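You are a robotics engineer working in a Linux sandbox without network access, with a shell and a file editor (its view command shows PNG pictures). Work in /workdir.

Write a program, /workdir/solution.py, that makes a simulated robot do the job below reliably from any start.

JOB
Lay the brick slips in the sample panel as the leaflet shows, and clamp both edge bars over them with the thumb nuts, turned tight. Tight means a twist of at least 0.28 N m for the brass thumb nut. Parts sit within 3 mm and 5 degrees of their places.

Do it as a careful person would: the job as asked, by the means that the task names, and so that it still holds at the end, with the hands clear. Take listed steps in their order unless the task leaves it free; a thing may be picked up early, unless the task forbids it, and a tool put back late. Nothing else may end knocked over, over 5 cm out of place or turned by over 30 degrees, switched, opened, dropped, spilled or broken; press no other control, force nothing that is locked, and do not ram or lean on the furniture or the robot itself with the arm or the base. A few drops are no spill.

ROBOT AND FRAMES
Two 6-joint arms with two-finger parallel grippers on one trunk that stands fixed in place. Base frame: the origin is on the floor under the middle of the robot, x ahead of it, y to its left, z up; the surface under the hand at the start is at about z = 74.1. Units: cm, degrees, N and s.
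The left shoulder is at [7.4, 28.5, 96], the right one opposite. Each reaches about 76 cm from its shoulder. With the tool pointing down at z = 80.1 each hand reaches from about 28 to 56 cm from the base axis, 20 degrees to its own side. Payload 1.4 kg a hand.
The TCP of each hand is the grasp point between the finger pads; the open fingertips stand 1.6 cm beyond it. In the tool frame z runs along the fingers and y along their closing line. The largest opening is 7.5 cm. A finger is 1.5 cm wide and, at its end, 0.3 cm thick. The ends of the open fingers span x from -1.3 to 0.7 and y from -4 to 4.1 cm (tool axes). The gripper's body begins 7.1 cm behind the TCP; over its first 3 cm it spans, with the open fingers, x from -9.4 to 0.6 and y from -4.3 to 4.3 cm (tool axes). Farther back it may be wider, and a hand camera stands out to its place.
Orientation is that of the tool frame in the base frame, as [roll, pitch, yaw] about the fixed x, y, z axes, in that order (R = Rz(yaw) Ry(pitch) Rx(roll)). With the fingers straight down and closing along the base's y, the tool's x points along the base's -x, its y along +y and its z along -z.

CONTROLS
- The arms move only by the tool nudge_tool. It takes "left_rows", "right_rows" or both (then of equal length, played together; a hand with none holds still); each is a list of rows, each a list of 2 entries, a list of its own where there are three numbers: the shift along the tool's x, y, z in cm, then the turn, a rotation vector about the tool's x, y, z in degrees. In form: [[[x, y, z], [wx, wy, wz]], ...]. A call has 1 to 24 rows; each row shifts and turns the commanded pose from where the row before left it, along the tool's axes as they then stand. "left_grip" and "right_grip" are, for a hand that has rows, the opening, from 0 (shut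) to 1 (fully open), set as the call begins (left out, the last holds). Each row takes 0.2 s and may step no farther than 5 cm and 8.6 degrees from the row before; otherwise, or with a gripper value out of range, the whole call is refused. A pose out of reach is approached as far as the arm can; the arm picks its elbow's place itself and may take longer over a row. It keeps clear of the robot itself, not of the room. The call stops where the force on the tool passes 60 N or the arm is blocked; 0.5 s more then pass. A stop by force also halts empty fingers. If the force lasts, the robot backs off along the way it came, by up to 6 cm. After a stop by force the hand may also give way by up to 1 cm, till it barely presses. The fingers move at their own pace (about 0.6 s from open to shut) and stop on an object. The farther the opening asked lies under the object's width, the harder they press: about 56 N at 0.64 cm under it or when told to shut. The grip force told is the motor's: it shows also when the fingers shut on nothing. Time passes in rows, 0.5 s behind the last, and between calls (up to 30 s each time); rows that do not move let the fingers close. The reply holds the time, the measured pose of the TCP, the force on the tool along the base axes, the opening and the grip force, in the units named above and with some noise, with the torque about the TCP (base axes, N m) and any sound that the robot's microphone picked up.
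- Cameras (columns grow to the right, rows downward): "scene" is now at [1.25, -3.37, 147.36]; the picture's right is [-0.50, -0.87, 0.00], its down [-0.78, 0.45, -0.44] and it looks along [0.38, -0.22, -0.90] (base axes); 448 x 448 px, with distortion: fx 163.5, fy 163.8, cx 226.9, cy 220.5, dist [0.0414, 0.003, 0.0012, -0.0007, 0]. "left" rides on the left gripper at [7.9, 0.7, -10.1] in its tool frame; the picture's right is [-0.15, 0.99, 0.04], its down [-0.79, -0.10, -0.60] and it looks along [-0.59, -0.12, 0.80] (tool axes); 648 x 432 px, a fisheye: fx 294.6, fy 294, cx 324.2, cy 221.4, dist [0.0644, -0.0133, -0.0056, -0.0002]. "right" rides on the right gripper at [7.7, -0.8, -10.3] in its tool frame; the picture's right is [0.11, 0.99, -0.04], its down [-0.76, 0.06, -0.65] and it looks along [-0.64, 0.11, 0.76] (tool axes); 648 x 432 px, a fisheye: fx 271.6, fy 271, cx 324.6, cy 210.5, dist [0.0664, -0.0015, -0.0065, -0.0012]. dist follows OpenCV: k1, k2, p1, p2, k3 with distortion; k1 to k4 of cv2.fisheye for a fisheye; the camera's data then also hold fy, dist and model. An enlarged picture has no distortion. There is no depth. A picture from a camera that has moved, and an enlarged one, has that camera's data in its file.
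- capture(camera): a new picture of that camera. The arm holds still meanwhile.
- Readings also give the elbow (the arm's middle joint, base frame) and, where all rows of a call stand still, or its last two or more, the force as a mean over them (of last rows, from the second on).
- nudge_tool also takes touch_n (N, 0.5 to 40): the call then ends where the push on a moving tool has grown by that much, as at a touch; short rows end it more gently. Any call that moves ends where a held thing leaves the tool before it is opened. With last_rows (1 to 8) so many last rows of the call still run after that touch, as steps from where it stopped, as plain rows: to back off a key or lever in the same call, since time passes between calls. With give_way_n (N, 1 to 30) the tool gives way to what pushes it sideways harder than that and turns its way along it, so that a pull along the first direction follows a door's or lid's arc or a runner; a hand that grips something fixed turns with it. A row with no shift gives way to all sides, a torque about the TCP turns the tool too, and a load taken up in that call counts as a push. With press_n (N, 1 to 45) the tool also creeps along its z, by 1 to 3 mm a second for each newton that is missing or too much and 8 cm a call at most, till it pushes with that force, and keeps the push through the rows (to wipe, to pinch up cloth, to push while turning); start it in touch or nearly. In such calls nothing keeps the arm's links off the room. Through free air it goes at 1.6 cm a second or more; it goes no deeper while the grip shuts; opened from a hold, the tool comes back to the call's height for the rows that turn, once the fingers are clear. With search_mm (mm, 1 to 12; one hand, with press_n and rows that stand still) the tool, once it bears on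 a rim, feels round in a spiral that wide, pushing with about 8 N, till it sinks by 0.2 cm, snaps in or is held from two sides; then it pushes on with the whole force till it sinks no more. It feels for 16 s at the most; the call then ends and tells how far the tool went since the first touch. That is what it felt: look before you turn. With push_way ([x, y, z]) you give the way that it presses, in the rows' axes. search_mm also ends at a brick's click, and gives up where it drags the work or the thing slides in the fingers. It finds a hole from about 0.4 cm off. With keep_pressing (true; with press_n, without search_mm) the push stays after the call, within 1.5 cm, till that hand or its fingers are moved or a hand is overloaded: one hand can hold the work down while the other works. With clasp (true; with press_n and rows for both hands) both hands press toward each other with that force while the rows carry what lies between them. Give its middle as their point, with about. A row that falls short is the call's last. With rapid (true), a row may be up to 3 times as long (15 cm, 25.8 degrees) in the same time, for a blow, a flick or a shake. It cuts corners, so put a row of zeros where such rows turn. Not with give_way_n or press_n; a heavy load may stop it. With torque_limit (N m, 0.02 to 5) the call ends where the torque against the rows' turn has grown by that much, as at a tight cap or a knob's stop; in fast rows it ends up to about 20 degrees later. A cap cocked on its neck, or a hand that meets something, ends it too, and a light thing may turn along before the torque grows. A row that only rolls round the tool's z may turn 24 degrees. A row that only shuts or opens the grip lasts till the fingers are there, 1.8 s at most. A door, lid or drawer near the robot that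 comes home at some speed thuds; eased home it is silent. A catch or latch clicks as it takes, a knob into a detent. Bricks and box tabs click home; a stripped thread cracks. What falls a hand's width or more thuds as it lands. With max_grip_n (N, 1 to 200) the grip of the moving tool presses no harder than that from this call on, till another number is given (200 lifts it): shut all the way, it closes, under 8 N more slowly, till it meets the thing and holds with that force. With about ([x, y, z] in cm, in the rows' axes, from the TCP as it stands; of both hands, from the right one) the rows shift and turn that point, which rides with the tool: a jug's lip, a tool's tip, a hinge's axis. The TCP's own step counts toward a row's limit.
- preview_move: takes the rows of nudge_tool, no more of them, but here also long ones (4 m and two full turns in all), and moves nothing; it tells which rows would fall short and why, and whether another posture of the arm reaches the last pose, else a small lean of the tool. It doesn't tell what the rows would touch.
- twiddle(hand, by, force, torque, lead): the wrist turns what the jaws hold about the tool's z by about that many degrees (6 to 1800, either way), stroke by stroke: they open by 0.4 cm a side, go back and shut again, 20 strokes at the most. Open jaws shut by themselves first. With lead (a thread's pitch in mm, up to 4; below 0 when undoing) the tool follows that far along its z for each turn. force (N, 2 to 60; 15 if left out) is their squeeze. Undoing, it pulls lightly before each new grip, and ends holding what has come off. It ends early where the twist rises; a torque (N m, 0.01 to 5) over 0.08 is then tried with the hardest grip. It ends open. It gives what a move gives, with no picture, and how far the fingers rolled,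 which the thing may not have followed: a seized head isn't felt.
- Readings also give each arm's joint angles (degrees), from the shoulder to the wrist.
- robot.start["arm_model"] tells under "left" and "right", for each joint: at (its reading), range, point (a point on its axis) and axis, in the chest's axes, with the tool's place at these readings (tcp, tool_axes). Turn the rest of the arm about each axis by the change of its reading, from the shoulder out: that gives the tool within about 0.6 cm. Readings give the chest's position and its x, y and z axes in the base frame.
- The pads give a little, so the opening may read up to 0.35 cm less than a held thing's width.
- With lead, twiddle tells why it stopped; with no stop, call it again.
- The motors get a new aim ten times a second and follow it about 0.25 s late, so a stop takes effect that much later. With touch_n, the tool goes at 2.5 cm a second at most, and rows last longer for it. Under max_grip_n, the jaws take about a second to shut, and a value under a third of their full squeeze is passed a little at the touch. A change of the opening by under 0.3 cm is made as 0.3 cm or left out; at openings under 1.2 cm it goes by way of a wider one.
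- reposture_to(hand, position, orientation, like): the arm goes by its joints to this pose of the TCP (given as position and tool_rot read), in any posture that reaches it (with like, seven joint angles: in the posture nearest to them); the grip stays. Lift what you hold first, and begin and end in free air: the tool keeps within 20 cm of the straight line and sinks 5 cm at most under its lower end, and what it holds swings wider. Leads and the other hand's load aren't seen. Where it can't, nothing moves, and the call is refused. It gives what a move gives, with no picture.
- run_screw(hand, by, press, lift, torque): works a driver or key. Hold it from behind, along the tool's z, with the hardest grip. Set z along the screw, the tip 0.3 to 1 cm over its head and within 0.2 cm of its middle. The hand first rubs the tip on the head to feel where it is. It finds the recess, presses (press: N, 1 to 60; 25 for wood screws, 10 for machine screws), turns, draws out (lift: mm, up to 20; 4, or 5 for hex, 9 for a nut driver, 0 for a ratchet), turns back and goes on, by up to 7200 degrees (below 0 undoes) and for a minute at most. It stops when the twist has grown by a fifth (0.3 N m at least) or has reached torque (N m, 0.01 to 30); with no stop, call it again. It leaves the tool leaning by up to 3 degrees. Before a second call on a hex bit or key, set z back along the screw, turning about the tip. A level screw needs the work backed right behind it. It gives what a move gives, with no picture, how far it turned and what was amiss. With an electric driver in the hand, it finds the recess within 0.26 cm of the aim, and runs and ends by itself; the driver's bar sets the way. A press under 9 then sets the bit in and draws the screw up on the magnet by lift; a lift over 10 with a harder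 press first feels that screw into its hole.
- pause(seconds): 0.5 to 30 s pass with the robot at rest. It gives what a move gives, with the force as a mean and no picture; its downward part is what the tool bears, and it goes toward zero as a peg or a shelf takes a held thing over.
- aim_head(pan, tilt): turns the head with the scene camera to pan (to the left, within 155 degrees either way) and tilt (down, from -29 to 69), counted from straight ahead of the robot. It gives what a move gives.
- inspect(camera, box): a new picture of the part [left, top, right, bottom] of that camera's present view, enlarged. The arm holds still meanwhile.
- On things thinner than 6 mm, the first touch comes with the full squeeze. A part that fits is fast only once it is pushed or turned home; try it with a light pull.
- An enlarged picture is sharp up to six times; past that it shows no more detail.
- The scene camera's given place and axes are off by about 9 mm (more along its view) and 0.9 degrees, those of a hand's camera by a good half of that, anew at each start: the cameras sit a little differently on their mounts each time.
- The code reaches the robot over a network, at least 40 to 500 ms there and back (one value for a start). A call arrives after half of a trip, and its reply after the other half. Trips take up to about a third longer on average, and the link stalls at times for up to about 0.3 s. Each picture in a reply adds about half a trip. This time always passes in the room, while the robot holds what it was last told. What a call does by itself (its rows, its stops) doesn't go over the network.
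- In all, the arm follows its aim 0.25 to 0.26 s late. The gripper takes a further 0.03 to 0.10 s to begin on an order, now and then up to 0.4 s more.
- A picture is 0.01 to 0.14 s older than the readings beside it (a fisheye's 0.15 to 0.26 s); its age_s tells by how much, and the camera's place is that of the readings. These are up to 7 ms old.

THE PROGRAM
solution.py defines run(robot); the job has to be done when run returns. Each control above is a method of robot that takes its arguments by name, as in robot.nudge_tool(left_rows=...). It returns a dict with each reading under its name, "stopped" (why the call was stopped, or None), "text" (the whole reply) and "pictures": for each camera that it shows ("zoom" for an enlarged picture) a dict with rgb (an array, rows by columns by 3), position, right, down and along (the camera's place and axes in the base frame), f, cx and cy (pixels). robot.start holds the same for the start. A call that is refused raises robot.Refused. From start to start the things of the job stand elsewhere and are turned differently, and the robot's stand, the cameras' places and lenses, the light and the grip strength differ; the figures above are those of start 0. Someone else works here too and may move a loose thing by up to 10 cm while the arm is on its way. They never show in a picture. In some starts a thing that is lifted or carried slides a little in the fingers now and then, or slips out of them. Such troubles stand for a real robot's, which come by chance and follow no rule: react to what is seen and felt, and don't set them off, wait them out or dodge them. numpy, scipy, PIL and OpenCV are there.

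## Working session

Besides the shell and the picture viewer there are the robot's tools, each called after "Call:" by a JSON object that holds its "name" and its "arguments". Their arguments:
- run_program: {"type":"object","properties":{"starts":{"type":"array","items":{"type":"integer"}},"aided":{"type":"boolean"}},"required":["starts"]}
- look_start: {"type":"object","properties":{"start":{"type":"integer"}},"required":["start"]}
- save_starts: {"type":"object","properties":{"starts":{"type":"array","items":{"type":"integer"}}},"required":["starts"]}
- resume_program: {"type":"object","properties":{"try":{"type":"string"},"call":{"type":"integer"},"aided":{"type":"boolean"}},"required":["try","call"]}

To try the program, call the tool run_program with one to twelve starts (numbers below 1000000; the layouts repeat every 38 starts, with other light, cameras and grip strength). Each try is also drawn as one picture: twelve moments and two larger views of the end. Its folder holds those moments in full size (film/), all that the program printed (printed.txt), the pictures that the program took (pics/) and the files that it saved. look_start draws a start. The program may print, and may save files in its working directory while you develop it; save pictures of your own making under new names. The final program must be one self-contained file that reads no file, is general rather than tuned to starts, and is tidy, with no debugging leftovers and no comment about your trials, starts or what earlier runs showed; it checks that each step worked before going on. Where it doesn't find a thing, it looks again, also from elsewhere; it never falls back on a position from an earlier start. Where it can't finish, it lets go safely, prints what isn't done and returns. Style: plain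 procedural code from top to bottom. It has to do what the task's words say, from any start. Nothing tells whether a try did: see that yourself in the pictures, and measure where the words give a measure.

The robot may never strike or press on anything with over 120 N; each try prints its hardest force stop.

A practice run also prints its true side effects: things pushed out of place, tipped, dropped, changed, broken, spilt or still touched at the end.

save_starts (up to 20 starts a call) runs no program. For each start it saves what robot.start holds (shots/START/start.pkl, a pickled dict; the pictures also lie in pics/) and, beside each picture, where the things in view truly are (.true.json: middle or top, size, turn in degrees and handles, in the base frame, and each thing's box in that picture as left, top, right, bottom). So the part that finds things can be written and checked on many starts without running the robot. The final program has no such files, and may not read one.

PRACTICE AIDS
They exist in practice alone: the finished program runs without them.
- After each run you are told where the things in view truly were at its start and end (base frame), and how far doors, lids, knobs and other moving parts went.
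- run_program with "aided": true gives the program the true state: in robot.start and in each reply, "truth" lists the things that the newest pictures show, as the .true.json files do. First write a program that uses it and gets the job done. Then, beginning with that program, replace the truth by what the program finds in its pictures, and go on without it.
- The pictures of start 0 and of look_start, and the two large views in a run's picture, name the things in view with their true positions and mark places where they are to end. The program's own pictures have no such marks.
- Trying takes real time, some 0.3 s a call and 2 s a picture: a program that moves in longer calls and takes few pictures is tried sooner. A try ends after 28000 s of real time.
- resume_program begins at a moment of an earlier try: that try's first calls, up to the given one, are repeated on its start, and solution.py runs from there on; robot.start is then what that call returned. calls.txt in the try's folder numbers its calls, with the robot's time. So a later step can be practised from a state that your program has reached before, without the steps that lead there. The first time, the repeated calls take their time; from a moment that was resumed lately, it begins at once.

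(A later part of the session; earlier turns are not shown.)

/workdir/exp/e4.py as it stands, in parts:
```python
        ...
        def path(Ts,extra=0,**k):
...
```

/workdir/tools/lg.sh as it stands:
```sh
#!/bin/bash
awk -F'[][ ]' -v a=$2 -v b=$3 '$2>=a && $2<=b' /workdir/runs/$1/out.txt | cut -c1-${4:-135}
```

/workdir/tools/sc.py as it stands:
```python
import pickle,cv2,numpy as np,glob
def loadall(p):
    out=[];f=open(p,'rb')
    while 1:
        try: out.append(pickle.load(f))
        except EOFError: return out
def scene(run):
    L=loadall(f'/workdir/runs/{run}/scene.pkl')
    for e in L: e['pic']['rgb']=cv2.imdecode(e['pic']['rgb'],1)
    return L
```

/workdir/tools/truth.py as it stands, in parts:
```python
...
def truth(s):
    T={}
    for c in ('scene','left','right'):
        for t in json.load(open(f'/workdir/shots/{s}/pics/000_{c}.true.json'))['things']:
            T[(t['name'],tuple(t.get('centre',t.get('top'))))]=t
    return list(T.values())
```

```bash
cd /workdir && cat src/b_vision.py; cat tools/sv.py tools/simplan.py; ls runs/036 runs/036/*|head -60
```

```text
# ---------------------------------------------------------------- pictures

# How the picture is expected to change across an edge, outward, in the channels of channels().
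ANY, DARKER, SHADED, LIGHTER, COLDER = (0, 0, 0), (-1, 0, 0), (-1, 0.5, 0), (1, 0, 0), (0, -1, -0.5)


def channels(rgb):
    """Log brightness, red against blue, and red against green."""
    log = np.log(cv2.GaussianBlur(rgb.astype(np.float32), (0, 0), 0.7) + 30)
    return np.dstack([log @ np.float32([0.3, 0.55, 0.15]), log[..., 0] - log[..., 2], 1.5 * (log[..., 0] - log[..., 1])])


def prepared(picture):
    """A picture with its camera's stated pose, its channels and a mask of the usable pixels."""
    camera = pose(picture["position"])
    camera[:3, :3] = Rotation.from_matrix(np.transpose([picture["right"], picture["down"], picture["along"]])).as_matrix()
    return dict(picture, camera=camera, channels=channels(picture["rgb"]), usable=np.ones(picture["rgb"].shape[:2], np.uint8))


def project(picture, points):
    """The pixels at which points of the room are seen."""
    x, y, z = np.moveaxis(apply(inv(picture["camera"]), points), -1, 0)
    if picture.get("model") == "fisheye":
        radius = np.hypot(x, y) + 1e-9
        angle = np.minimum(np.arctan2(radius, z), 1.45)
        gain = angle * np.polyval([*picture["dist"][3::-1], 1], angle ** 2) / radius
    else:
        gain = 1 / np.maximum(z, 1e-3)
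    return np.stack([picture["cx"] + picture["f"] * gain * x, picture["cy"] + picture.get("fy", picture["f"]) * gain * y], -1)


def sample(image, pixels):
    """An image's values at a two-dimensional array of pixels; zero outside."""
    return cv2.remap(image, pixels.astype(np.float32), None, cv2.INTER_LINEAR)


def blot(picture, points, margin):
    """Takes what a convex body hides out of the usable pixels."""
    hull = cv2.convexHull(np.int32(np.round(np.clip(project(picture, points), -3000, 3000))))
    cv2.fillConvexPoly(picture["usable"], hull, 0)
    cv2.polylines(picture["usable"], [hull], True, 0, 2 * margin + 1)


# ---------------------------------------------------------------- edge models
# A model is an array with a row for each edge point: its place, the edge's direction, the outward
# direction, the change expected across it, and the group (0 or 1) that it is scored in.

def line(start, end, outward, change, group, spacing=0.6):
    start, end = np.array(start, float), np.array(end, float)
    count = max(1, round(length(end - start) / spacing))
    share = (np.arange(count)[:, None] + 0.5) / count
    rest = np.r_[(end - start) / length(end - start), outward, change, group]
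    return np.c_[start + share * (end - start), np.tile(rest, (count, 1))]


def circle(middle, radius, outward, change, group, count):
    angle = np.arange(count) * 2 * np.pi / count
    spoke = xyz(np.cos(angle), np.sin(angle))
    return np.c_[middle + radius * spoke, xyz(-np.sin(angle), np.cos(angle)), outward * spoke,
                 np.tile(np.r_[change, group], (count, 1))]


def box_edges(kind, eye, outline=ANY, with_foot=False):
    """The top edges of a box. A side that faces the eye shows in shade, and may show its foot."""
    box, rows = corners(kind), []
    for i in range(4):
        start, end, spacing = box[4 + i], box[4 + (i + 1) % 4], 0.35 if i % 2 else 0.6
        outward = np.cross(end - start, (0, 0, 1)) / length(end - start)
        facing = (eye - start) @ outward / abs(eye[2] - start[2])
        rows.append(line(start, end, outward, SHADED if facing > 0.07 else outline, i % 2, spacing))
        if with_foot and facing > 0.18:
            along, rounding = (end - start) / length(end - start), 0.035 * (xyz(z=1) - outward)
            rows += [line(box[i] + rounding, box[(i + 1) % 4] + rounding, outward, ANY, i % 2, 2 * spacing),
                     line(box[i], start, -along, ANY, 1 - i % 2, 0.15 / min(facing, 0.7)),
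                     line(box[(i + 1) % 4], end, along, ANY, 1 - i % 2, 0.15 / min(facing, 0.7))]
    return np.vstack(rows)


def nut_edges(eye):
    """The outline of a nut's knurled head, and its hole."""
    radius, _, height = size_of("thumb nut") * [0.5, 0.5, 1]
    toward = xyz(*eye[:2]) / length(eye[:2])
    top, foot = circle((0, 0, height), 0.93 * radius, 1, ANY, 0, 28), circle((0, 0, 0.4 * height), 0.95 * radius, 1, ANY, 0, 20)
    rows = [top[top[:, 6:9] @ toward < 0], foot[foot[:, 6:9] @ toward > 0], circle((0, 0, height), 0.3 * radius, -1, DARKER, 1, 14)]
    for way in (-1, 1):
        out = way * np.cross(toward, (0, 0, 1))
        rows.append(line(0.97 * radius * out + (0, 0, 0.4 * height), 0.97 * radius * out + (0, 0, 0.9 * height), out, ANY, 0, 0.3))
    return np.vstack(rows)


def part_edges(kind, eye, loose):
    if kind == "thumb nut":
        return nut_edges(eye)
    rows, scale = [box_edges(kind, eye, ANY, loose)], world["scale"]
    if kind == "edge bar":
        rows += [circle(xyz(x, 0, 0.95) * scale, radius * scale, -1, ANY, 1, 10)
                 for x, radius in ((-7, 0.39), (0, 0.49), (7, 0.39))]
    return np.vstack(rows)


def carried(edges, T):
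    turned = [edges[:, i:i + 3] @ T[:3, :3].T for i in (3, 6)]
    return np.c_[apply(T, edges[:, :3]), turned[0], turned[1], edges[:, 9:]]


def unhidden(edges, eye, solids):
    """The edge points that none of the solids, given as (kind, pose), hides from the eye."""
    for kind, T in solids:
        start, box = apply(inv(T), eye), corners(kind, 0.12)
        way = apply(inv(T), edges[:, :3]) - start + 1e-9
        low, high = (box[0] - start) / way, (box[6] + (0, 0, 0.1) - start) / way
        enter, leave = np.minimum(low, high).max(1), np.maximum(low, high).min(1)
        edges = edges[(enter > leave) | (enter > 1) | (leave < 0)]
    return edges


def panel_solids():
    """The rails and the parts that are in place, in the panel's frame."""
    rails = [("rail", pose((way * RAIL_X * world["scale"], 0, 0))) for way in (-1, 1)]
    return rails + [(SEATS[seat][0], T) for seat, T in world["seated"].items()]


def panel_edges(eye):
    """The edges of the panel as far as it is built."""
    scale, rows = world["scale"], []
    for seat, (kind, place, _) in enumerate(SEATS[:8]):
        rim = corners(kind, POCKET_PLAY * scale)[:4] + xyz(*place[:2], POCKET_RIM) * scale
        for i in range(4):
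            start, end = rim[i], rim[(i + 1) % 4]
            inward = np.cross((0, 0, 1), end - start) / length(end - start)
            if seat not in world["seated"] and (eye - start) @ inward > -0.8 * (eye[2] - start[2]):
                rows.append(line(start, end, inward, DARKER, i % 2, 0.7 if i % 2 else 1.2))
    border = box_edges("panel", eye)
    rows.append(border[border[:, 12] == 0][::2])
    solids = panel_solids()
    rows = [unhidden(np.vstack(rows), eye, solids)]
    for i, (kind, T) in enumerate(solids):
        if kind != "thumb nut":
            edges = carried(box_edges(kind, apply(inv(T), eye), COLDER if kind == "rail" else ANY), T)
            edges[:, 12] = np.abs(edges[:, 4]) > 0.7
            rows.append(unhidden(edges[::2] if kind == "rail" else edges, eye, solids[:i] + solids[i + 1:]))
    return np.vstack(rows)


def finger_edges(_eye):
    """The outline of the open fingers, in the tool's frame."""
    outer = [(0.7, 3.95, 0.98), (0.7, 4.11, 0.04), (0.7, 4.3, -1), (0.7, 4.6, -2.05), (0.7, 5.03, -3.09), (0.7, 5.48, -4.14)]
    inner = [(-0.88, 3.75, 0.8), (-1.9, 3.75, -0.4), (-2.51, 3.75, -1.4), (-3.08, 3.75, -2.4), (-3.82, 3.75, -3.4)]
    tip = [(0.33, 4.0, 1.62), (0.33, 4.08, 1.62)]
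    rows = []
    for mirror in ((1, -1, 1), (1, 1, 1)):
        for points, outward, spacing in ((outer, (0, 1, 0), 0.3), (inner, (0, -1, 0), 0.4), (tip, (0, 0, 1), 0.02)):
            points = np.multiply(points, mirror)
            rows += [line(a, b, np.multiply(outward, mirror), LIGHTER, mirror[1] > 0, spacing) for a, b in zip(points, points[1:])]
    return np.vstack(rows)


# ---------------------------------------------------------------- fitting a model to a picture

def edge_pixels(picture, T, edges, pivot):
    """Each edge point's pixel, its outward normal there, and how far along that normal it goes
    for each cm and degree that the model moves about the pivot."""
    pixels = project(picture, apply(T, edges[:, :3]))
    rate = np.stack([(project(picture, apply(T, edges[:, :3] + 1e-3 * axis)) - pixels) / 1e-3 for axis in np.eye(3)], -1)
    along = np.einsum("nij,nj->ni", rate, edges[:, 3:6])
    normal = along[:, ::-1] * [1, -1] / (length(along)[:, None] + 1e-9)
    normal *= np.sign(np.einsum("ni,nij,nj->n", normal, rate, edges[:, 6:9]))[:, None]
    shift = np.einsum("ni,nij->nj", normal, rate)
    return pixels, normal, np.c_[shift, np.radians(np.cross(edges[:, :3] - pivot, shift))]


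def edges_near(picture, pixels, normal, change, reach, tint):
    """Offsets and strengths of the strongest image edges along each normal, and where the
    search line is in view."""
    steps = np.arange(-reach - 2, reach + 3)
    track = pixels[:, None] + steps[:, None] * normal[:, None]
    beside = normal[:, None, ::-1] * [1.5, -1.5]
    profile = sum(sample(picture["channels"], track + i * beside) for i in (-1, 0, 1))
    slope = (profile[:, 2:] - profile[:, :-2]) / 6
    agreement = (slope * change[:, None]).sum(2)
    size = np.where(change[:, :1] != 0, np.maximum(agreement, 0), length(slope) * np.where(agreement >= 0, 1, 0.2))
    usable = (sample(picture["usable"], track - beside) & sample(picture["usable"], track + beside)) > 0
    usable = usable[:, :-4] & usable[:, 4:]
    before, here, after = size[:, :-2], size[:, 1:-1], size[:, 2:]
    peak = (here > before) & (here >= after) & usable
    strength = peak * here ** 2 / (here ** 2 + 0.012 ** 2) * (0.6 + 0.4 * here / (here + 0.05))
    if tint is not None:
        strength *= 0.1 + 0.9 / (1 + (length(profile[:, :-4, 1:] / 3 - tint) / 0.2) ** 6)
    offset = np.where(peak, steps[2:-2] + 0.5 * (before - after) / np.minimum(before - 2 * here + after, -1e-9), 1e3)
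    best = np.argsort(-strength, 1)[:, :6]
    return np.take_along_axis(offset, best, 1), np.take_along_axis(strength, best, 1), usable


def search_step(rate, offset, strength, so_far, width):
    """A narrowing random search for the move that lays the most model points on image edges."""
    random = np.random.default_rng(0)
    moves, step, spread = np.zeros((1, 6)), 1.2 * width, length(rate)
    grid = np.arange(-64, 65, dtype=np.float32)
    while step * np.median(spread) > 1:
        moves = np.r_[moves, moves[random.integers(len(moves), size=1000)] + step * random.normal(size=(1000, 6))]
        slack = np.maximum(0.6 * step * spread, 2.4)[:, None, None]
        worth = (strength[:, None] * np.maximum(0, 1 - np.abs(grid[:, None] - offset[:, None]) / slack)).max(2)
        cell = np.clip(moves @ rate.T + 64.5, 0, 128).astype(int) + len(grid) * np.arange(len(rate))
        score = worth.ravel()[cell].mean(1) - 0.002 * ((moves + so_far) ** 2).sum(1)
        moves, step = moves[np.argsort(-score)[:30]], 0.55 * step
    return moves[0]


def fit(picture, guess, model, spread, pivot=(0, 0, 0), tint=None):
    """Lays an edge model on a picture. model(eye) gives its edges, and spread how far the guess
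    may be off along and about its own axes; tint is the colour to be found inside the edges. Gives
    the pose and a score from 0 to 1: the share of the edges in view that were found, in the worse
    of the two groups."""
    pivot, spread = np.array(pivot, float), np.array(spread, float)
    move, T = np.zeros(6), guess
    for width, slacks in ((1, (4, 3)), (0.3, (3, 2, 1.5)), (0.08, (2, 1.5)), (0, (1.5, 1, 1)), (0, (1, 1))):
        edges = model(apply(inv(T), picture["camera"][:3, 3]))
        if len(edges) < 8:
            return guess, 0.0
        pixels, normal, rate = edge_pixels(picture, T, edges, pivot)
        rate = rate * spread
        reach = int(4 + width * min(56, 3 * np.percentile(length(rate), 90)))
        offset, strength, usable = edges_near(picture, pixels, normal, edges[:, 9:12], reach, tint)
        keep = usable.any(1)
        if keep.sum() < 8:
            return guess, 0.0
        rate, offset, strength = rate[keep], offset[keep], strength[keep]
        step, rows = search_step(rate, offset, strength, move, width), np.arange(len(rate))
        for slack in slacks:
            miss = offset - (rate @ step)[:, None]
            nearest = (strength * np.exp(-0.5 * (miss / (slack + 0.5)) ** 2)).argmax(1)
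            miss = miss[rows, nearest]
            weight = strength[rows, nearest] * np.exp(-0.5 * (miss / slack) ** 2)
            step = step + np.linalg.solve(rate.T @ (rate * weight[:, None]) + np.eye(6), rate.T @ (weight * miss) - move - step)
        move = move + step
        T = guess @ pose(pivot + (move * spread)[:3], (move * spread)[3:]) @ pose(-pivot)
    in_view, group = usable[keep, reach], edges[keep, 12]
    return T, min(weight[in_view & (group == i)].sum() / max((in_view & (group == i)).sum(), 6) for i in (0, 1))


def top_pixels(picture, kind, T):
    face = corners(kind)[6] * xyz(*np.meshgrid(np.linspace(-0.9, 0.9, 15), np.linspace(-0.8, 0.8, 7)), 1)
    return project(picture, apply(T, face))


def top_colour(picture, kind, T):
    """The median of the channels over a part's top."""
    pixels = top_pixels(picture, kind, T)
    seen = sample(picture["channels"], pixels)[sample(picture["usable"], pixels) > 0]
    return np.median(seen, 0) if len(seen) else np.zeros(3)


def fit_part(picture, kind, guess, spread, pivot=None, loose=True):
    tint = top_colour(picture, kind, guess)[1:]
    if kind == "thumb nut":
        tint, spread = None, np.minimum(spread, (9, 9, 9, 0.5, 0.5, 0))
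    pivot = xyz(z=size_of(kind)[2]) if pivot is None else pivot
    return fit(picture, guess, lambda eye: part_edges(kind, eye, loose), spread, pivot, tint)


import sys,glob,pickle,time
sys.path.insert(0,'/workdir/tools')
from sc import *; from mont import mont; from truth import truth
for f in sorted(glob.glob('/workdir/src/[a-g]_*.py')): exec(compile(open(f).read(),f,'exec'))
heading=lambda T: np.degrees(np.arctan2(T[..., 1, 0], T[..., 0, 0]))
np.set_printoptions(suppress=True,precision=2,linewidth=170)
NAMES = {'yellow brick slip': 'yellow slip', 'red brick slip': 'red slip', 'brown half slip': 'half slip', 'edge bar': 'edge bar', 'brass thumb nut': 'thumb nut'}
def tpose(t): return pose(t['centre'][:2] + [t['foot_top_z'][0]], (0, 0, t['yaw'] + (90 if t['name'] == 'edge bar' else 0)))
RUNS={}
for r in sorted(glob.glob('/workdir/runs/*/scene.pkl')):
    r=r.split('/')[-2]
    if int(r[:3])>=33: RUNS[int(r.split('start')[1])]=r
def case(s,k=0):
    L=scene(RUNS[s] if isinstance(s,int) else s)
    tr={}
    for e in L[k:k+(4 if k==0 else 3)]:
        for t in e['truth'] or []:
            if 'centre' in t: tr[(t['name'],tuple(t['centre']))]=t
    return [e['pic'] for e in L[k:k+3]],list(tr.values())
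def fresh():
    world.clear();world.update({"scale": 1.0, "table height": 74.1, "parts": [], "seated": {}, "slack": set(), "clutter": np.zeros(MAP_SHAPE),"table": map_points()[...,0]>25})
def setup(s,k=0):
    global head_view
    import os
    fresh();pics,tr=case(s);world['head error']=np.eye(4)
    head_view=lambda r: plan_view([dict(q,camera=world['head error']@q['camera']) for q in map(prepared,pics)])
    pan=[t for t in tr if t['name']=='sample panel'][0]
    fn=f'/tmp/pan_{s}.pkl'
    if os.path.exists(fn): world.update(pickle.load(open(fn,'rb')))
    else: find_panel(None);pickle.dump(world,open(fn,'wb'))
    v=head_view(None);world['table tint']=table_colour(v)-top_colour(v,'panel',world['panel'])
    if not os.environ.get('ROUGH'): set_scale(pan['size'][0]/45.2)
    P=tpose(pan)
    if P[:3,0]@world['panel'][:3,0]<0: P=P@pose(turn=(0,0,180))
    if k: pics,tr=case(s,k)
    r=world['scale']/(pan['size'][0]/45.2);out=[]
    for t in tr:
        if t['name'] in NAMES:
            T=inv(P)@tpose(t);T[:3,3]*=r;out.append((NAMES[t['name']],world['panel']@T))
    return out
def draw_world(v):
    im=v['rgb'][...,::-1].copy();im[v['usable']==0]//=2
    col=dict(zip(KINDS,[(0,255,255),(0,0,255),(255,0,255),(255,255,0),(0,255,0)]))
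    for p in world['parts']: cv2.polylines(im,[np.int32(project(v,apply(p['pose'],corners(p['kind'])[4:])).round())],True,col[p['kind']],2)
    for m,c in ((world['table'],(0,200,0)),(world['clutter']>0,(255,0,0))):
        for o in cv2.findContours(np.uint8(m),cv2.RETR_LIST,1)[0]:
            P=MAP_CORNER+MAP_CELL*o[:,0,::-1];cv2.polylines(im,[np.int32(project(v,xyz(*P.T,table_height())))],True,c,2)
    return im[500:110:-1,::-1].copy()
def compare(tp):
    miss=[(k,T[:2,3].round().tolist()) for k,T in tp if not any(p['kind']==k and length(gap(T,p['pose'])[:3])<1.3 for p in world['parts']) and T[2,3]<table_height()+.5]
    extra=[(p['kind'],p['pose'][:3,3].round(1).tolist()) for p in world['parts'] if not any(p['kind']==k and length(gap(T,p['pose'])[:3])<1.3 for k,T in tp)]
    err=[min([length(gap(T,p['pose'])[:3]) for k,T in tp]) for p in world['parts']]
    return 'miss',miss,'extra',extra,'err %.2f'%max(err+[0])
import gzip
def states(run):
    f=gzip.open(f'/workdir/runs/{run}/states.pkl.gz');L=[]
    try:
        while 1:L.append(pickle.load(f))
    except EOFError: return L
exec(open('/workdir/tools/sv.py').read())
_h=open('/workdir/dev/hooks.py').read();_LAST={};exec(_h[_h.index('def true_world'):_h.index('def true_off')])
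O=[];C=[0]
_bp=best_plan
def best_plan(p,parts):
    r=_bp(p,parts);C[0]=r[0]
    if p is plan_room: O.append('ROOM')
    return r
def park_all(*a,**k): pass
def pick_up(r,h,part,grip): forget(part);arms[h]['load']=part
def set_down(r,h,t): world['parts'].append(dict(kind=arms[h]['load']['kind'],pose=t));O.append('s%.0f,'%C[0])
def seat_load(r,h,seat,t=None): world['seated'][seat]=seat_pose(seat);O.append('%s%.0f,'%(h[0].upper(),C[0]))
screw_on=seat_load
def slide(r,h,part,press,shift): part['pose']=pose(shift)@part['pose'];O.append('d%.0f/%.0f,'%(length(shift),C[0]))
for s in map(int,sys.argv[1:]):
    O.clear();t=time.time()
    if s in RUNS:
        tp=setup(s);survey(None)
        for k,T in tp: add_part(dict(kind=k,pose=T))
    else: world.clear();true_world(truth(s))
    world.update(failures=0,chance=np.random.default_rng(0))
    for h in SIDE: arms[h]=dict(errors=np.array([0,0,0,1.25,0,0,.1,.2,1.1,.7+(.8*(s in RUNS)),.1,-.45-.8*(s in RUNS),0,-.6,0,0,0,0,0]),mount=pose((8.1,0,-10.5)))
    for kind in KINDS:
        O.append(' '+kind[0].upper()+':')
        try:
            for _ in open_seats(kind): seat_one(None,kind)
        except Trouble as e: O.append('STUCK '+str(e));break
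    print(s,''.join(O),'%.0fs'%(time.time()-t),flush=True)ls: cannot access 'runs/036': No such file or directory
ls: cannot access 'runs/036/*': No such file or directory
```

```bash
cd /workdir && ls -d runs/03[3-9]* | tail -12; for s in 2 7 9 13 17 26 33 34; do echo == $s; grep -hE "TIGHTEN|TROUBLE|STOP|SOUND|PERCHED|RETURNED|SCREWED" runs/036*start$s/out.txt | cut -c1-170 | head -30; done
```

```text
runs/035_start26
runs/035_start27
runs/035_start28
runs/035_start29
runs/036_start13
runs/036_start17
runs/036_start2
runs/036_start26
runs/036_start33
runs/036_start34
runs/036_start7
runs/036_start9
== 2
[148 t318] PERCHED [ 0.16 -0.04  0.38 -0.01 -2.29  0.4 ] true [ 0.09 -0.01  0.13  0.  ]
[204 t434] PERCHED [ 0.21 -0.02  0.39 -0.   -2.18  0.09] true [ 0.01 -0.09  0.13  0.  ]
[502 t1053] STOP nudge_tool stopped in row 18 (right hand): the torque grew by the amount asked; the commanded pose is now the measured one
[509 t1064] TIGHTEN True 7 0.08 0.52
[511 t1068] SCREWED right 11 69
[591 t1286] STOP nudge_tool stopped in row 21 (left hand): the torque grew by the amount asked; the commanded pose is now the measured one
[598 t1296] TIGHTEN True 7 0.07 0.66
[600 t1300] SCREWED left 10 63
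== 7
[609 t835] TROUBLE in seat_load the edge bar does not go into its place
[609 t835] TROUBLE in seat_one the edge bar does not go into its place
[750 t1091] STOP nudge_tool stopped in row 5 (right hand): the torque grew by the amount asked; the commanded pose is now the measured one
[755 t1097] TIGHTEN True 5 0.07 0.61
[757 t1100] SCREWED right 11 69
[855 t1307] STOP nudge_tool stopped in row 12 (left hand): the torque grew by the amount asked; the commanded pose is now the measured one
[861 t1314] TIGHTEN True 6 0.07 0.63
[863 t1317] SCREWED left 10 80
== 9
[181 t372] TROUBLE in seat_load the yellow slip does not go into its place
[181 t372] TROUBLE in seat_one the yellow slip does not go into its place
[633 t1323] TROUBLE in seat_one no loose edge bar is in sight
[663 t1409] SOUND right hand out of reach, approached as far as the arm can row 7 (row 7: the arm would meet the robot's body; short by 0.7 cm and 0.0 degrees)
[663 t1409] TROUBLE in travel the arm did not arrive
[663 t1409] TROUBLE in slide the arm did not arrive
[663 t1409] TROUBLE in seat_one the arm did not arrive
[666 t1412] SOUND right hand out of reach, approached as far as the arm can row 2 (row 2: the arm would meet the robot's body; short by 0.6 cm and 3.0 degrees)
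[666 t1412] TROUBLE in travel the arm did not arrive
[669 t1415] SOUND right hand out of reach, approached as far as the arm can row 2 (row 2: the arm would meet the robot's body; short by 0.5 cm and 2.0 degrees)
[669 t1415] TROUBLE in travel the arm did not arrive
[672 t1418] SOUND right hand out of reach, approached as far as the arm can row 2 (row 2: the arm would meet the robot's body; short by 1.0 cm and 4.0 degrees)
[672 t1418] TROUBLE in travel the arm did not arrive
[675 t1421] SOUND right hand out of reach, approached as far as the arm can row 2 (row 2: the arm would meet the robot's body; short by 1.0 cm and 4.0 degrees)
[675 t1421] TROUBLE in travel the arm did not arrive
[678 t1424] SOUND right hand out of reach, approached as far as the arm can row 2 (row 2: the arm would meet the robot's body; short by 0.5 cm and 2.0 degrees)
[678 t1424] TROUBLE in travel the arm did not arrive
== 13
[206 t417] SOUND right hand out of reach, approached as far as the arm can row 2 (row 2: the arm would meet the robot's body; short by 0.4 cm and 0.0 degrees)
[207 t418] SOUND right hand out of reach, approached as far as the arm can row 2 (row 2: the arm would meet the robot's body; short by 0.3 cm and 0.0 degrees)
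[208 t419] SOUND right hand out of reach, approached as far as the arm can row 2 (row 2: the arm would meet the robot's body; short by 0.3 cm and 0.0 degrees)
[209 t420] SOUND right hand out of reach, approached as far as the arm can row 2 (row 2: the arm would meet the robot's body; short by 0.3 cm and 0.0 degrees)
[211 t423] SOUND right hand out of reach, approached as far as the arm can row 2 (row 2: the arm would meet the robot's body; short by 0.4 cm and 0.0 degrees)
[212 t424] SOUND right hand out of reach, approached as far as the arm can row 2 (row 2: the arm would meet the robot's body; short by 0.3 cm and 0.0 degrees)
[214 t427] SOUND right hand out of reach, approached as far as the arm can row 2 (row 2: the arm would meet the robot's body; short by 0.3 cm and 0.0 degrees)
[234 t455] PERCHED [ 0.23 -0.04  0.38  0.   -2.05  0.15] true [ 0.02 -0.01  0.09  0.  ]
[305 t565] PERCHED [-0.31  0.05  0.38  0.    4.4   0.1 ] true [-0.1  -0.13  0.09  0.  ]
[572 t1052] STOP nudge_tool stopped in row 22 (left hand): the torque grew by the amount asked; the commanded pose is now the measured one
[577 t1060] TIGHTEN True 5 0.1 0.63
[579 t1064] SCREWED left 10 53
[644 t1223] STOP nudge_tool stopped in row 17 (right hand): the torque grew by the amount asked; the commanded pose is now the measured one
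[649 t1231] TIGHTEN True 5 0.1 0.52
[651 t1235] SCREWED right 11 58
== 17
[463 t753] STOP nudge_tool stopped in row 9 (left hand): the held thing left the tool; the commanded pose is now the measured one
[463 t753] TROUBLE in travel the arm did not arrive
[463 t753] TROUBLE in start_nut the arm did not arrive
[463 t753] TROUBLE in screw_on the arm did not arrive
[463 t753] TROUBLE in seat_one the arm did not arrive
[489 t797] TROUBLE in pick_up the fingers do not get round the thumb nut
[489 t797] TROUBLE in seat_one the fingers do not get round the thumb nut
[581 t1004] STOP nudge_tool stopped in row 9 (left hand): the torque grew by the amount asked; the commanded pose is now the measured one
[586 t1010] TIGHTEN True 5 0.06 0.53
[588 t1013] SCREWED left 10 71
[670 t1208] STOP nudge_tool stopped in row 5 (right hand): the torque grew by the amount asked; the commanded pose is now the measured one
[676 t1216] TIGHTEN True 6 0.09 0.6
[678 t1219] SCREWED right 11 61
== 26
[173 t314] PERCHED [ 0.21  0.05  0.39 -0.01 -2.02  0.06] true [-0.04  0.01  0.06  0.  ]
[441 t810] TIGHTEN True 9 0.07 0.3
[443 t814] SCREWED right 11 57
[452 t832] TROUBLE in slide the thumb nut is not where it was
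[452 t832] TROUBLE in seat_one the thumb nut is not where it was
[463 t856] TROUBLE in slide the thumb nut is not where it was
[463 t856] TROUBLE in seat_one the thumb nut is not where it was
[474 t879] TROUBLE in slide the thumb nut is not where it was
[474 t879] TROUBLE in seat_one the thumb nut is not where it was
[485 t903] TROUBLE in slide the thumb nut is not where it was
[485 t903] TROUBLE in seat_one the thumb nut is not where it was
[496 t926] TROUBLE in slide the thumb nut is not where it was
[496 t926] TROUBLE in seat_one the thumb nut is not where it was
[507 t950] TROUBLE in slide the thumb nut is not where it was
[507 t950] TROUBLE in seat_one the thumb nut is not where it was
== 33
[502 t819] STOP nudge_tool stopped in row 4 (right hand): the torque grew by the amount asked; the commanded pose is now the measured one
[507 t825] TIGHTEN True 5 0.09 0.55
[509 t828] SCREWED right 11 70
[518 t845] TROUBLE in slide the thumb nut is not where it was
[518 t845] TROUBLE in seat_one the thumb nut is not where it was
[529 t867] TROUBLE in slide the thumb nut is not where it was
[529 t867] TROUBLE in seat_one the thumb nut is not where it was
[579 t1018] TROUBLE in seat_one no loose thumb nut is in sight
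[628 t1166] TROUBLE in seat_one no loose thumb nut is in sight
[674 t1298] TROUBLE in seat_one no loose thumb nut is in sight
[719 t1431] TROUBLE in seat_one no loose thumb nut is in sight
== 34
[301 t540] PERCHED [ 0.28  0.13  0.34  0.02 -4.95 -0.53] true [-0.35 -0.01  0.5   4.  ]
[423 t705] TROUBLE in seat_load the edge bar does not go into its place
[423 t705] TROUBLE in seat_one the edge bar does not go into its place
[523 t826] TROUBLE in seat_load the edge bar does not go into its place
[523 t826] TROUBLE in seat_one the edge bar does not go into its place
[601 t929] TROUBLE in seat_load the edge bar does not go into its place
[601 t929] TROUBLE in seat_one the edge bar does not go into its place
[690 t1040] TROUBLE in seat_load the edge bar does not go into its place
[690 t1040] TROUBLE in seat_one the edge bar does not go into its place
[796 t1170] TROUBLE in seat_load the edge bar does not go into its place
[796 t1170] TROUBLE in seat_one the edge bar does not go into its place
[899 t1294] TROUBLE in seat_load the edge bar does not go into its place
[899 t1294] TROUBLE in seat_one the edge bar does not go into its place
```

```bash
cd /workdir && cat tools/truth.py; ls shots | tr '\n' ' '; python3 - <<'E'
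import sys; sys.path.insert(0,'tools')
from truth import truth
import os
for s in sorted(map(int,os.listdir('shots'))):
    tr=truth(s)
    print(s,[(t['name'][:5],t.get('tilt'),[round(x,1) for x in t['size']]) for t in tr if t.get('tilt',0) and abs(t['tilt'])>1], [[round(x) for x in t['centre'][:2]] for t in tr if 'nut' in t['name']])
E
cat runs/036_start17/printed.txt; ls runs/036_start17; tools/lg.sh 036_start17 452 500 160 | grep -v fit#
```

```text
import json,glob
def truth(s):
    T={}
    for c in ('scene','left','right'):
        for t in json.load(open(f'/workdir/shots/{s}/pics/000_{c}.true.json'))['things']:
            T[(t['name'],tuple(t.get('centre',t.get('top'))))]=t
    return list(T.values())
0 1 10 11 12 13 14 15 16 17 18 19 2 20 21 22 23 24 25 26 27 28 29 3 30 31 32 33 34 35 36 37 38 39 4 5 6 7 8 9 0 [] [[53, -50], [57, -16], [49, 30]]
1 [] [[59, -16], [60, -21], [39, 46]]
2 [] [[56, 8], [54, -49], [52, 44]]
3 [] [[52, 18], [36, -51], [46, 47]]
4 [] [[57, -12], [46, -64], [46, 30]]
5 [] [[55, -1], [50, -29]]
6 [] [[58, -16], [59, -21]]
7 [] [[58, -28], [59, 0], [48, 45]]
8 [] [[67, -30], [60, -8]]
9 [] [[56, -6], [51, -30], [42, 35]]
10 [] [[60, -25], [53, -22], [48, 38], [51, 44]]
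11 [] [[65, 24], [62, -15], [47, 49]]
12 [] [[67, 1], [61, -10], [50, 39], [50, 45]]
13 [] [[50, 12], [57, -48]]
14 [] [[48, 36], [58, -32]]
15 [] [[64, 11], [61, -44], [42, 42], [44, 50]]
16 [] [[63, 32], [40, -48], [36, 52], [35, 58]]
17 [] [[54, -1], [62, -29], [35, 50]]
18 [] [[56, -22], [57, -7], [47, 45], [47, 51]]
19 [] [[61, -23], [64, -17]]
20 [] [[54, -14], [54, -9]]
21 [] [[57, 8], [33, -31]]
22 [] [[60, 23], [68, -44], [56, 47], [57, 53]]
23 [] [[54, -27], [55, -36]]
24 [] [[58, -7], [54, -36], [49, 35]]
25 [] [[62, -8], [59, -26]]
26 [] [[61, -7], [74, -42]]
27 [] [[54, 7], [45, -48]]
28 [] [[59, -23], [59, -34], [35, 38]]
29 [] [[65, -19], [61, -14]]
30 [] [[55, -8], [51, -37], [37, 44], [37, 51]]
31 [] [[58, -24], [63, -32]]
32 [] [[48, -20], [61, -44]]
33 [] [[61, -16]]
34 [] [[51, 29], [52, -34]]
35 [] [[59, 4], [59, -15], [49, 45]]
36 [] [[51, 9], [62, -36], [40, 44]]
37 [] [[53, -23]]
38 [] [[53, -50], [57, -16], [49, 30]]
39 [] [[59, -16], [60, -21], [39, 46]]
A step failed: the arm did not arrive.
A step failed: the fingers do not get round the thumb nut.
The panel is laid and both thumb nuts are tight.
calls.txt
cases.pkl
film
film.png
fits.pkl
out.txt
pics
printed.txt
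scene.pkl
solution.py
states.pkl.gz
[452 t736]   move [ 0.42 -0.07  0.59 -0.22 -0.69 -0.02] lead [0.32 0.04 0.57] [1.6, 0.2, -3.5]
[452 t736] SETDOWN left 6 [50. 18.]
[452 t736] ADVANCE thumb nut
[453 t740]   travel left 1 [50.   18.   82.49] [10. 48. 72. 59. 92. 87.]
[455 t742]   move [ 0.07 -0.19  0.24 -0.2  -0.15 -0.39] lead [ 0.15 -0.    0.25] [-6.0, -0.1, 1.0]
[457 t744]   move [ 0.05 -0.04  0.03  0.16 -0.21  0.01] lead [ 0.21 -0.04  0.28] [-8.6, 1.9, 0.5]
[457 t744]   settle True 1 [ 0.05 -0.04  0.28  0.16 -0.21  0.01]
[458 t745]   move [-0.18  0.02 -0.34 -0.01  0.43  0.04] lead [ 0.04 -0.   -0.06] [-0.3, -0.7, 2.6]
[459 t746]   move [ 0.12 -0.01  0.02  0.    0.02 -0.27] lead [ 0.16 -0.03 -0.04] [0.9, 0.9, 1.6]
[459 t746]   settle True 1 [ 0.12 -0.01  0.02  0.    0.02 -0.27]
[461 t750]   move [ 0.34 -0.    0.59 -0.04 -0.71 -0.04] lead [ 0.62 -0.09  0.64] [0.6, 0.8, -2.8]
[462 t750] PICKED left thumb nut 10 vs plan [ 0.   -0.03  0.26 -0.07 -0.36 -0.29] open 2.55 2.7003508771929825
[463 t753] STOP nudge_tool stopped in row 9 (left hand): the held thing left the tool; the commanded pose is now the measured one
[463 t753] TROUBLE in travel the arm did not arrive
[463 t753] TROUBLE in start_nut the arm did not arrive
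[463 t753] TROUBLE in screw_on the arm did not arrive
[463 t753] TROUBLE in seat_one the arm did not arrive
[464 t754]   move [-0.   -0.   -0.01  0.    0.    0.1 ] lead [ 0.    0.   -0.01] [-0.3, 0.0, 0.4]
[465 t755]   move [ 0.    0.01  0.01  0.    0.   -0.02] lead [-0.03  0.02  0.01] [0.4, -0.1, -0.8]
[467 t765]   travel left 2 [ 1.49 55.61 97.6 ] [-100.    7.   98.   74.   93.    3.]
[471 t765] SURVEY [0, 1, 2, 3, 4, 5, 6, 7, 8, 9] [ 38.46 -12.9   74.53] [('t', [61.5, -29.1]), ('t', [40.6, 14.0])] 
[471 t765] ADVANCE thumb nut
[473 t780]   travel left 2 [40.65 14.   82.49] [ 18.  31. 101.  47.  92.  97.]
[475 t782]   move [-0.05 -0.15  0.   -0.02  0.5   0.45] lead [-0.06 -0.24  0.03] [-0.3, -0.5, 1.6]
[477 t783]   move [ 0.34 -0.14  0.22 -0.36 -0.75  0.29] lead [ 0.3  -0.4   0.27] [-4.5, 1.5, 0.4]
[478 t784]   move [-0.21 -0.01 -0.07  0.15  0.23 -0.66] lead [ 0.08 -0.41  0.19] [-1.8, 0.9, 0.8]
[478 t784]   settle True 2 [-0.21 -0.01 -0.52  0.15  0.23 -0.66]
[479 t786]   move [-0.06 -0.03 -0.37 -0.02 -0.11  0.21] lead [ 0.11 -0.29 -0.17] [-1.4, 0.2, 4.0]
[480 t787]   move [-0.06  0.03 -0.5   0.19 -0.05  0.13] lead [ 0.03 -0.33 -0.67] [1.8, -1.2, 5.4]
[481 t788]   move [-0.06 -0.   -0.45  0.09 -0.03  0.09] lead [-0.02 -0.32 -1.05] [-0.1, 1.0, 8.6]
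[482 t789]   move [-0.07 -0.03 -0.48  0.04  0.18  0.04] lead [-0.07 -0.31 -1.08] [1.9, 1.1, 7.6]
[483 t790]   move [-0.03 -0.02 -0.47  0.13  0.16  0.05] lead [-0.1  -0.33 -1.07] [-2.5, 1.5, 7.0]
[484 t791]   move [-0.04 -0.04 -0.46  0.03  0.17 -0.17] lead [-0.14 -0.37 -1.06] [-1.5, 1.7, 7.8]
[484 t791]   settle False 5 [-0.04 -0.04 -0.46  0.03  0.17 -0.17]
[485 t792]   move [-0.05 -0.03 -0.45 -0.03 -0.12 -0.19] lead [-0.18 -0.39 -1.05] [-2.8, 2.5, 7.3]
[486 t794]   move [-0.05 -0.02 -0.47 -0.   -0.02  0.02] lead [-0.24 -0.41 -1.07] [1.7, 1.0, 7.7]
[487 t794]   move [-0.05 -0.02 -0.48 -0.   -0.02  0.02] lead [-0.3  -0.43 -1.08] [-0.4, 2.8, 7.7]
[488 t796]   move [-0.04 -0.02 -0.54  0.06  0.27  0.03] lead [-0.34 -0.45 -1.14] [1.7, 2.1, 6.1]
[489 t797]   move [-0.03 -0.01 -0.52  0.05  0.27  0.03] lead [-0.37 -0.47 -1.12] [0.7, 2.4, 6.4]
[489 t797]   settle False 5 [-0.03 -0.01 -0.52  0.05  0.27  0.03]
[489 t797] TROUBLE in pick_up the fingers do not get round the thumb nut
[489 t797] TROUBLE in seat_one the fingers do not get round the thumb nut
[490 t799]   move [ 0.84  0.29  1.13 -0.6  -1.36 -0.27] lead [ 0.38 -0.24  0.48] [4.4, -0.5, -2.3]
[491 t800]   move [ 0.  0.  0.  0. -0. -0.] lead [-0.03  0.02  0.01] [0.2, 0.0, 0.0]
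[493 t810]   travel left 2 [ 1.49 55.61 97.6 ] [-98.   8.  97.  73.  92.   4.]
[497 t810] SURVEY [0, 1, 2, 3, 4, 5, 6, 7, 8, 9] [ 38.46 -12.9   74.53] [('t', [61.5, -29.1]), ('t', [40.6, 14.0])] 
[497 t810] ADVANCE thumb nut
[499 t824]   travel left 2 [40.58 14.   82.49] [ 19.  31. 101.  47.  92.  97.]
```

```bash
cd /workdir && grep -E "SEARCH|SURVEY|ADVANCE edge|SLID|SETDOWN|SEATED" runs/036_start9/out.txt | cut -c1-60,200-400 | tail -42; tools/lg.sh 036_start9 655 668 200 | grep -v fit#; sed -n '660,666p' runs/036_start9/calls.txt | cut -c1-900
```

```text
[389 t843] SEARCH [ 40.   -64.88  72.75] 4 [('h', [46.9, -65
[391 t847] SEARCH [ 40.   -38.88  72.75] 2 [('h', [46.9, -65
[393 t852] SEARCH [ 40.   -14.88  72.75] 2 [('h', [46.9, -65
[398 t871] SEARCH [40.   11.12 72.75] 5 [('h', [46.9, -65.7]
[398 t871] SEARCH [ 62.   -64.88  72.75] 0 [('h', [46.9, -65
[403 t888] SEARCH [ 62.   -38.88  72.75] 5 [('h', [46.9, -65
[405 t892] SEARCH [ 62.   -14.88  72.75] 2 [('h', [46.9, -65
[410 t910] SEARCH [62.   11.12 72.75] 5 [('h', [46.9, -65.7]
[432 t937] SEATED left 4 12 [-0.07 -0.08  0.    0.   -0.03  
[461 t978] SEATED right 7 16 [-0.16 -0.06  0.01 -0.   -0.11 
[484 t1005] SEATED right 6 15 [-0.04 -0.    0.01 -0.   -0.02
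[522 t1054] SEATED left 5 27 [-0.08 -0.11 -0.01  0.01 -0.06 
[528 t1064] SURVEY [0, 1, 2, 3, 4, 5, 6, 7] [ 34.3  -26.88  
[531 t1076] SEARCH [ 19.   -38.88  72.75] 3 [('t', [51.4, -3
[534 t1084] SEARCH [ 19.   -14.88  72.75] 3 [('t', [51.4, -3
[537 t1093] SEARCH [ 19.   -64.88  72.75] 3 [('t', [51.4, -3
[541 t1108] SEARCH [19.   11.12 72.75] 4 [('t', [51.4, -31.5
[545 t1124] SEARCH [ 40.   -64.88  72.75] 4 [('t', [51.4, -3
[547 t1128] SEARCH [ 40.   -38.88  72.75] 2 [('t', [51.4, -3
[549 t1132] SEARCH [ 40.   -14.88  72.75] 2 [('t', [51.4, -3
[554 t1151] SEARCH [40.   11.12 72.75] 5 [('t', [51.4, -31.5
[554 t1151] SEARCH [ 62.   -64.88  72.75] 0 [('t', [51.4, -3
[559 t1169] SEARCH [ 62.   -38.88  72.75] 5 [('t', [51.4, -3
[561 t1172] SEARCH [ 62.   -14.88  72.75] 2 [('t', [51.4, -3
[566 t1190] SEARCH [62.   11.12 72.75] 5 [('t', [51.4, -31.5
[566 t1190] ADVANCE edge bar
[578 t1223] SLID right edge bar 10 [ 1.25 11.93  0.  ] [20.7
[578 t1223] ADVANCE edge bar
[587 t1236] SLID right edge bar 9 [0.52 4.97 0.  ] [21.41  4
[587 t1236] ADVANCE edge bar
[601 t1271] SLID left edge bar 11 [2.5  4.33 0.  ] [23.5   9
[601 t1271] ADVANCE edge bar
[633 t1323] SEATED right 9 19 [-0.13 -0.01  0.02  0.08  0.  
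[640 t1330] SURVEY [0, 1, 2, 3, 4, 5, 6, 7, 9] [ 34.3  -26.8
[643 t1341] SEARCH [ 19.   -38.88  72.75] 3 [('t', [56.8, -7
[646 t1350] SEARCH [ 19.   -14.88  72.75] 3 [('t', [56.8, -7
[649 t1360] SEARCH [ 19.   -64.88  72.75] 3 [('t', [56.8, -7
[653 t1375] SEARCH [19.   11.12 72.75] 4 [('t', [56.8, -7.1]
[657 t1390] SEARCH [ 40.   -64.88  72.75] 4 [('t', [56.8, -7
[659 t1395] SEARCH [ 40.   -38.88  72.75] 2 [('t', [56.8, -7
[661 t1400] SEARCH [ 40.   -14.88  72.75] 2 [('t', [56.8, -7
[661 t1400] ADVANCE edge bar
[655 t1386]   travel left 2 [ 1.49 55.61 97.6 ] [-101.    8.   93.   79.   91.   -1.]
[656 t1390]   travel right 1 [ 29.61 -58.88  91.35] [-46.  32.  76.  75.  90. -13.]
[657 t1390] SEARCH [ 40.   -64.88  72.75] 4 [('t', [56.8, -7.1]), ('t', [51.4, -31.5])]
[658 t1395]   travel right 1 [ 33.24 -37.07  91.35] [-14.  15. 102.  66.  91.   6.]
[659 t1395] SEARCH [ 40.   -38.88  72.75] 2 [('t', [56.8, -7.1]), ('t', [51.4, -31.5])]
[660 t1400]   travel right 1 [ 33.94 -11.38  91.35] [29. 21. 93. 69. 90. 62.]
[661 t1400] SEARCH [ 40.   -14.88  72.75] 2 [('t', [56.8, -7.1]), ('t', [51.4, -31.5]), ('e', [17.5, -39.7])]
[661 t1400] ADVANCE edge bar
[663 t1409] SOUND right hand out of reach, approached as far as the arm can row 7 (row 7: the arm would meet the robot's body; short by 0.7 cm and 0.0 degrees)
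[663 t1409] TROUBLE in travel the arm did not arrive
[663 t1409] TROUBLE in slide the arm did not arrive
[663 t1409] TROUBLE in seat_one the arm did not arrive
[664 t1410]   move [-0.   -0.01  0.01  0.    0.   -0.02] lead [-0.01 -0.01  0.01] [1.4, -2.8, -1.1]
[665 t1411]   move [ 0.21 -0.15  0.18 -0.43 -0.46 -0.01] lead [ 0.21 -0.15  0.16] [1.2, 0.8, -1.2]
[666 t1412] SOUND right hand out of reach, approached as far as the arm can row 2 (row 2: the arm would meet the robot's body; short by 0.6 cm and 3.0 degrees)
[666 t1412] TROUBLE in travel the arm did not arrive
[667 t1413]   move [0. 0. 0. 0. 0. 0.] lead [-0.01 -0.01  0.01] [0.4, -3.6, -1.9]
[668 t1414]   move [ 0.  0.  0.  0. -0. -0.] lead [0. 0. 0.] [0.0, 0.6, -1.9]
660 1400.2 s nudge_tool
661 1400.2 s capture
662 1406.9 s nudge_tool
663 1408.9 s nudge_tool
664 1409.9 s nudge_tool
665 1410.9 s nudge_tool
666 1411.8 s nudge_tool
```

```bash
cd /workdir && ls runs/036_start9/pics | awk -F_ '$1>=620' | tr '\n' ' '; ls runs/036_start9/pics | wc -l; ls runs/036_start9/pics | tail -5; cat tools/sc.py tools/mont.py; python3 - <<'E'
import sys; sys.path.insert(0,'tools')
from truth import truth
for s in (0,38,1,39):
    print(s,[(t['centre'],t['size'],t['yaw']) for t in truth(s) if t['name']=='sample panel'])
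from sc import *
for s in (2,13,26,34,7,17):
    L=scene(f'036_start{s}')
    P=[[ (t['centre'],t['yaw']) for t in e['truth'] or [] if t['name']=='sample panel'] for e in L]
    P=[p[0] for p in P if p]
    print(s,P[0],P[-1])
E
```

```text
623_left.json 623_left.png 628_right.json 628_right.png 635_right.json 635_right.png 637_right.json 637_right.png 645_right.json 645_right.png 652_left.json 652_left.png 659_left.json 659_left.png 665_right.json 665_right.png 668_right.json 668_right.png 673_right.json 673_right.png 676_right.json 676_right.png 680_right.json 680_right.png 683_right.json 683_right.png 689_right.json 689_right.png 692_right.json 692_right.png 696_zoom.json 696_zoom.png 697_zoom.json 697_zoom.png 698_zoom.json 698_zoom.png 699_zoom.json 699_zoom.png 702_right.json 702_right.png 705_right.json 705_right.png 708_right.json 708_right.png 713_left.json 713_left.png 717_right.json 717_right.png 719_right.json 719_right.png 721_right.json 721_right.png 432
717_right.png
719_right.json
719_right.png
721_right.json
721_right.png
import pickle,cv2,numpy as np,glob
def loadall(p):
    out=[];f=open(p,'rb')
    while 1:
        try: out.append(pickle.load(f))
        except EOFError: return out
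def scene(run):
    L=loadall(f'/workdir/runs/{run}/scene.pkl')
    for e in L: e['pic']['rgb']=cv2.imdecode(e['pic']['rgb'],1)
    return L
import sys,cv2,numpy as np
def mont(files,out,cols=3,scale=1.0,label=True):
    ims=[cv2.imread(f) if isinstance(f,str) else f for f in files]
    ims=[cv2.resize(i,None,fx=scale,fy=scale,interpolation=cv2.INTER_CUBIC if scale>1 else cv2.INTER_AREA) for i in ims]
    H=max(i.shape[0] for i in ims);W=max(i.shape[1] for i in ims)
    rows=(len(ims)+cols-1)//cols
    M=np.zeros((rows*H,cols*W,3),np.uint8)
    for k,i in enumerate(ims):
        M[k//cols*H:k//cols*H+i.shape[0],k%cols*W:k%cols*W+i.shape[1]]=i
        if label and isinstance(files[k],str): cv2.putText(M,files[k].split('/')[-1][:-4],(k%cols*W+3,k//cols*H+12),0,0.45,(0,0,255),1)
    cv2.imwrite(out,M)
if __name__=='__main__':
    mont(sys.argv[4:],sys.argv[1],int(sys.argv[2]),float(sys.argv[3]))
0 [([38.7, -32.9, 76.2], [43.6, 20.1, 4.2], -103.0)]
38 [([38.7, -32.9, 76.2], [43.6, 20.1, 4.2], -103.0)]
1 [([42.6, -17.7, 76.9], [48.7, 22.4, 4.7], -84.0)]
39 [([42.6, -17.7, 76.9], [48.7, 22.4, 4.7], -84.0)]
2 ([45.0, -18.7, 75.3], -89.0) ([44.9, -18.7, 75.3], -89.0)
13 ([37.0, -15.6, 76.0], -89.0) ([37.0, -15.6, 76.0], -89.0)
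26 ([45.9, -4.8, 76.8], -96.0) ([45.9, -4.8, 76.8], -96.0)
34 ([35.8, -16.9, 76.9], -101.0) ([35.8, -16.9, 76.9], -101.0)
7 ([43.5, -17.2, 76.9], -91.0) ([43.6, -17.2, 76.9], -90.0)
17 ([38.8, -12.5, 76.1], -84.0) ([38.8, -12.5, 76.1], -84.0)
```

```bash
cd /workdir/runs/036_start9/pics && python3 /workdir/tools/mont.py /tmp/a.png 2 0.9 702_right.png 705_right.png 708_right.png 721_right.png
```

```text
(no output)
```

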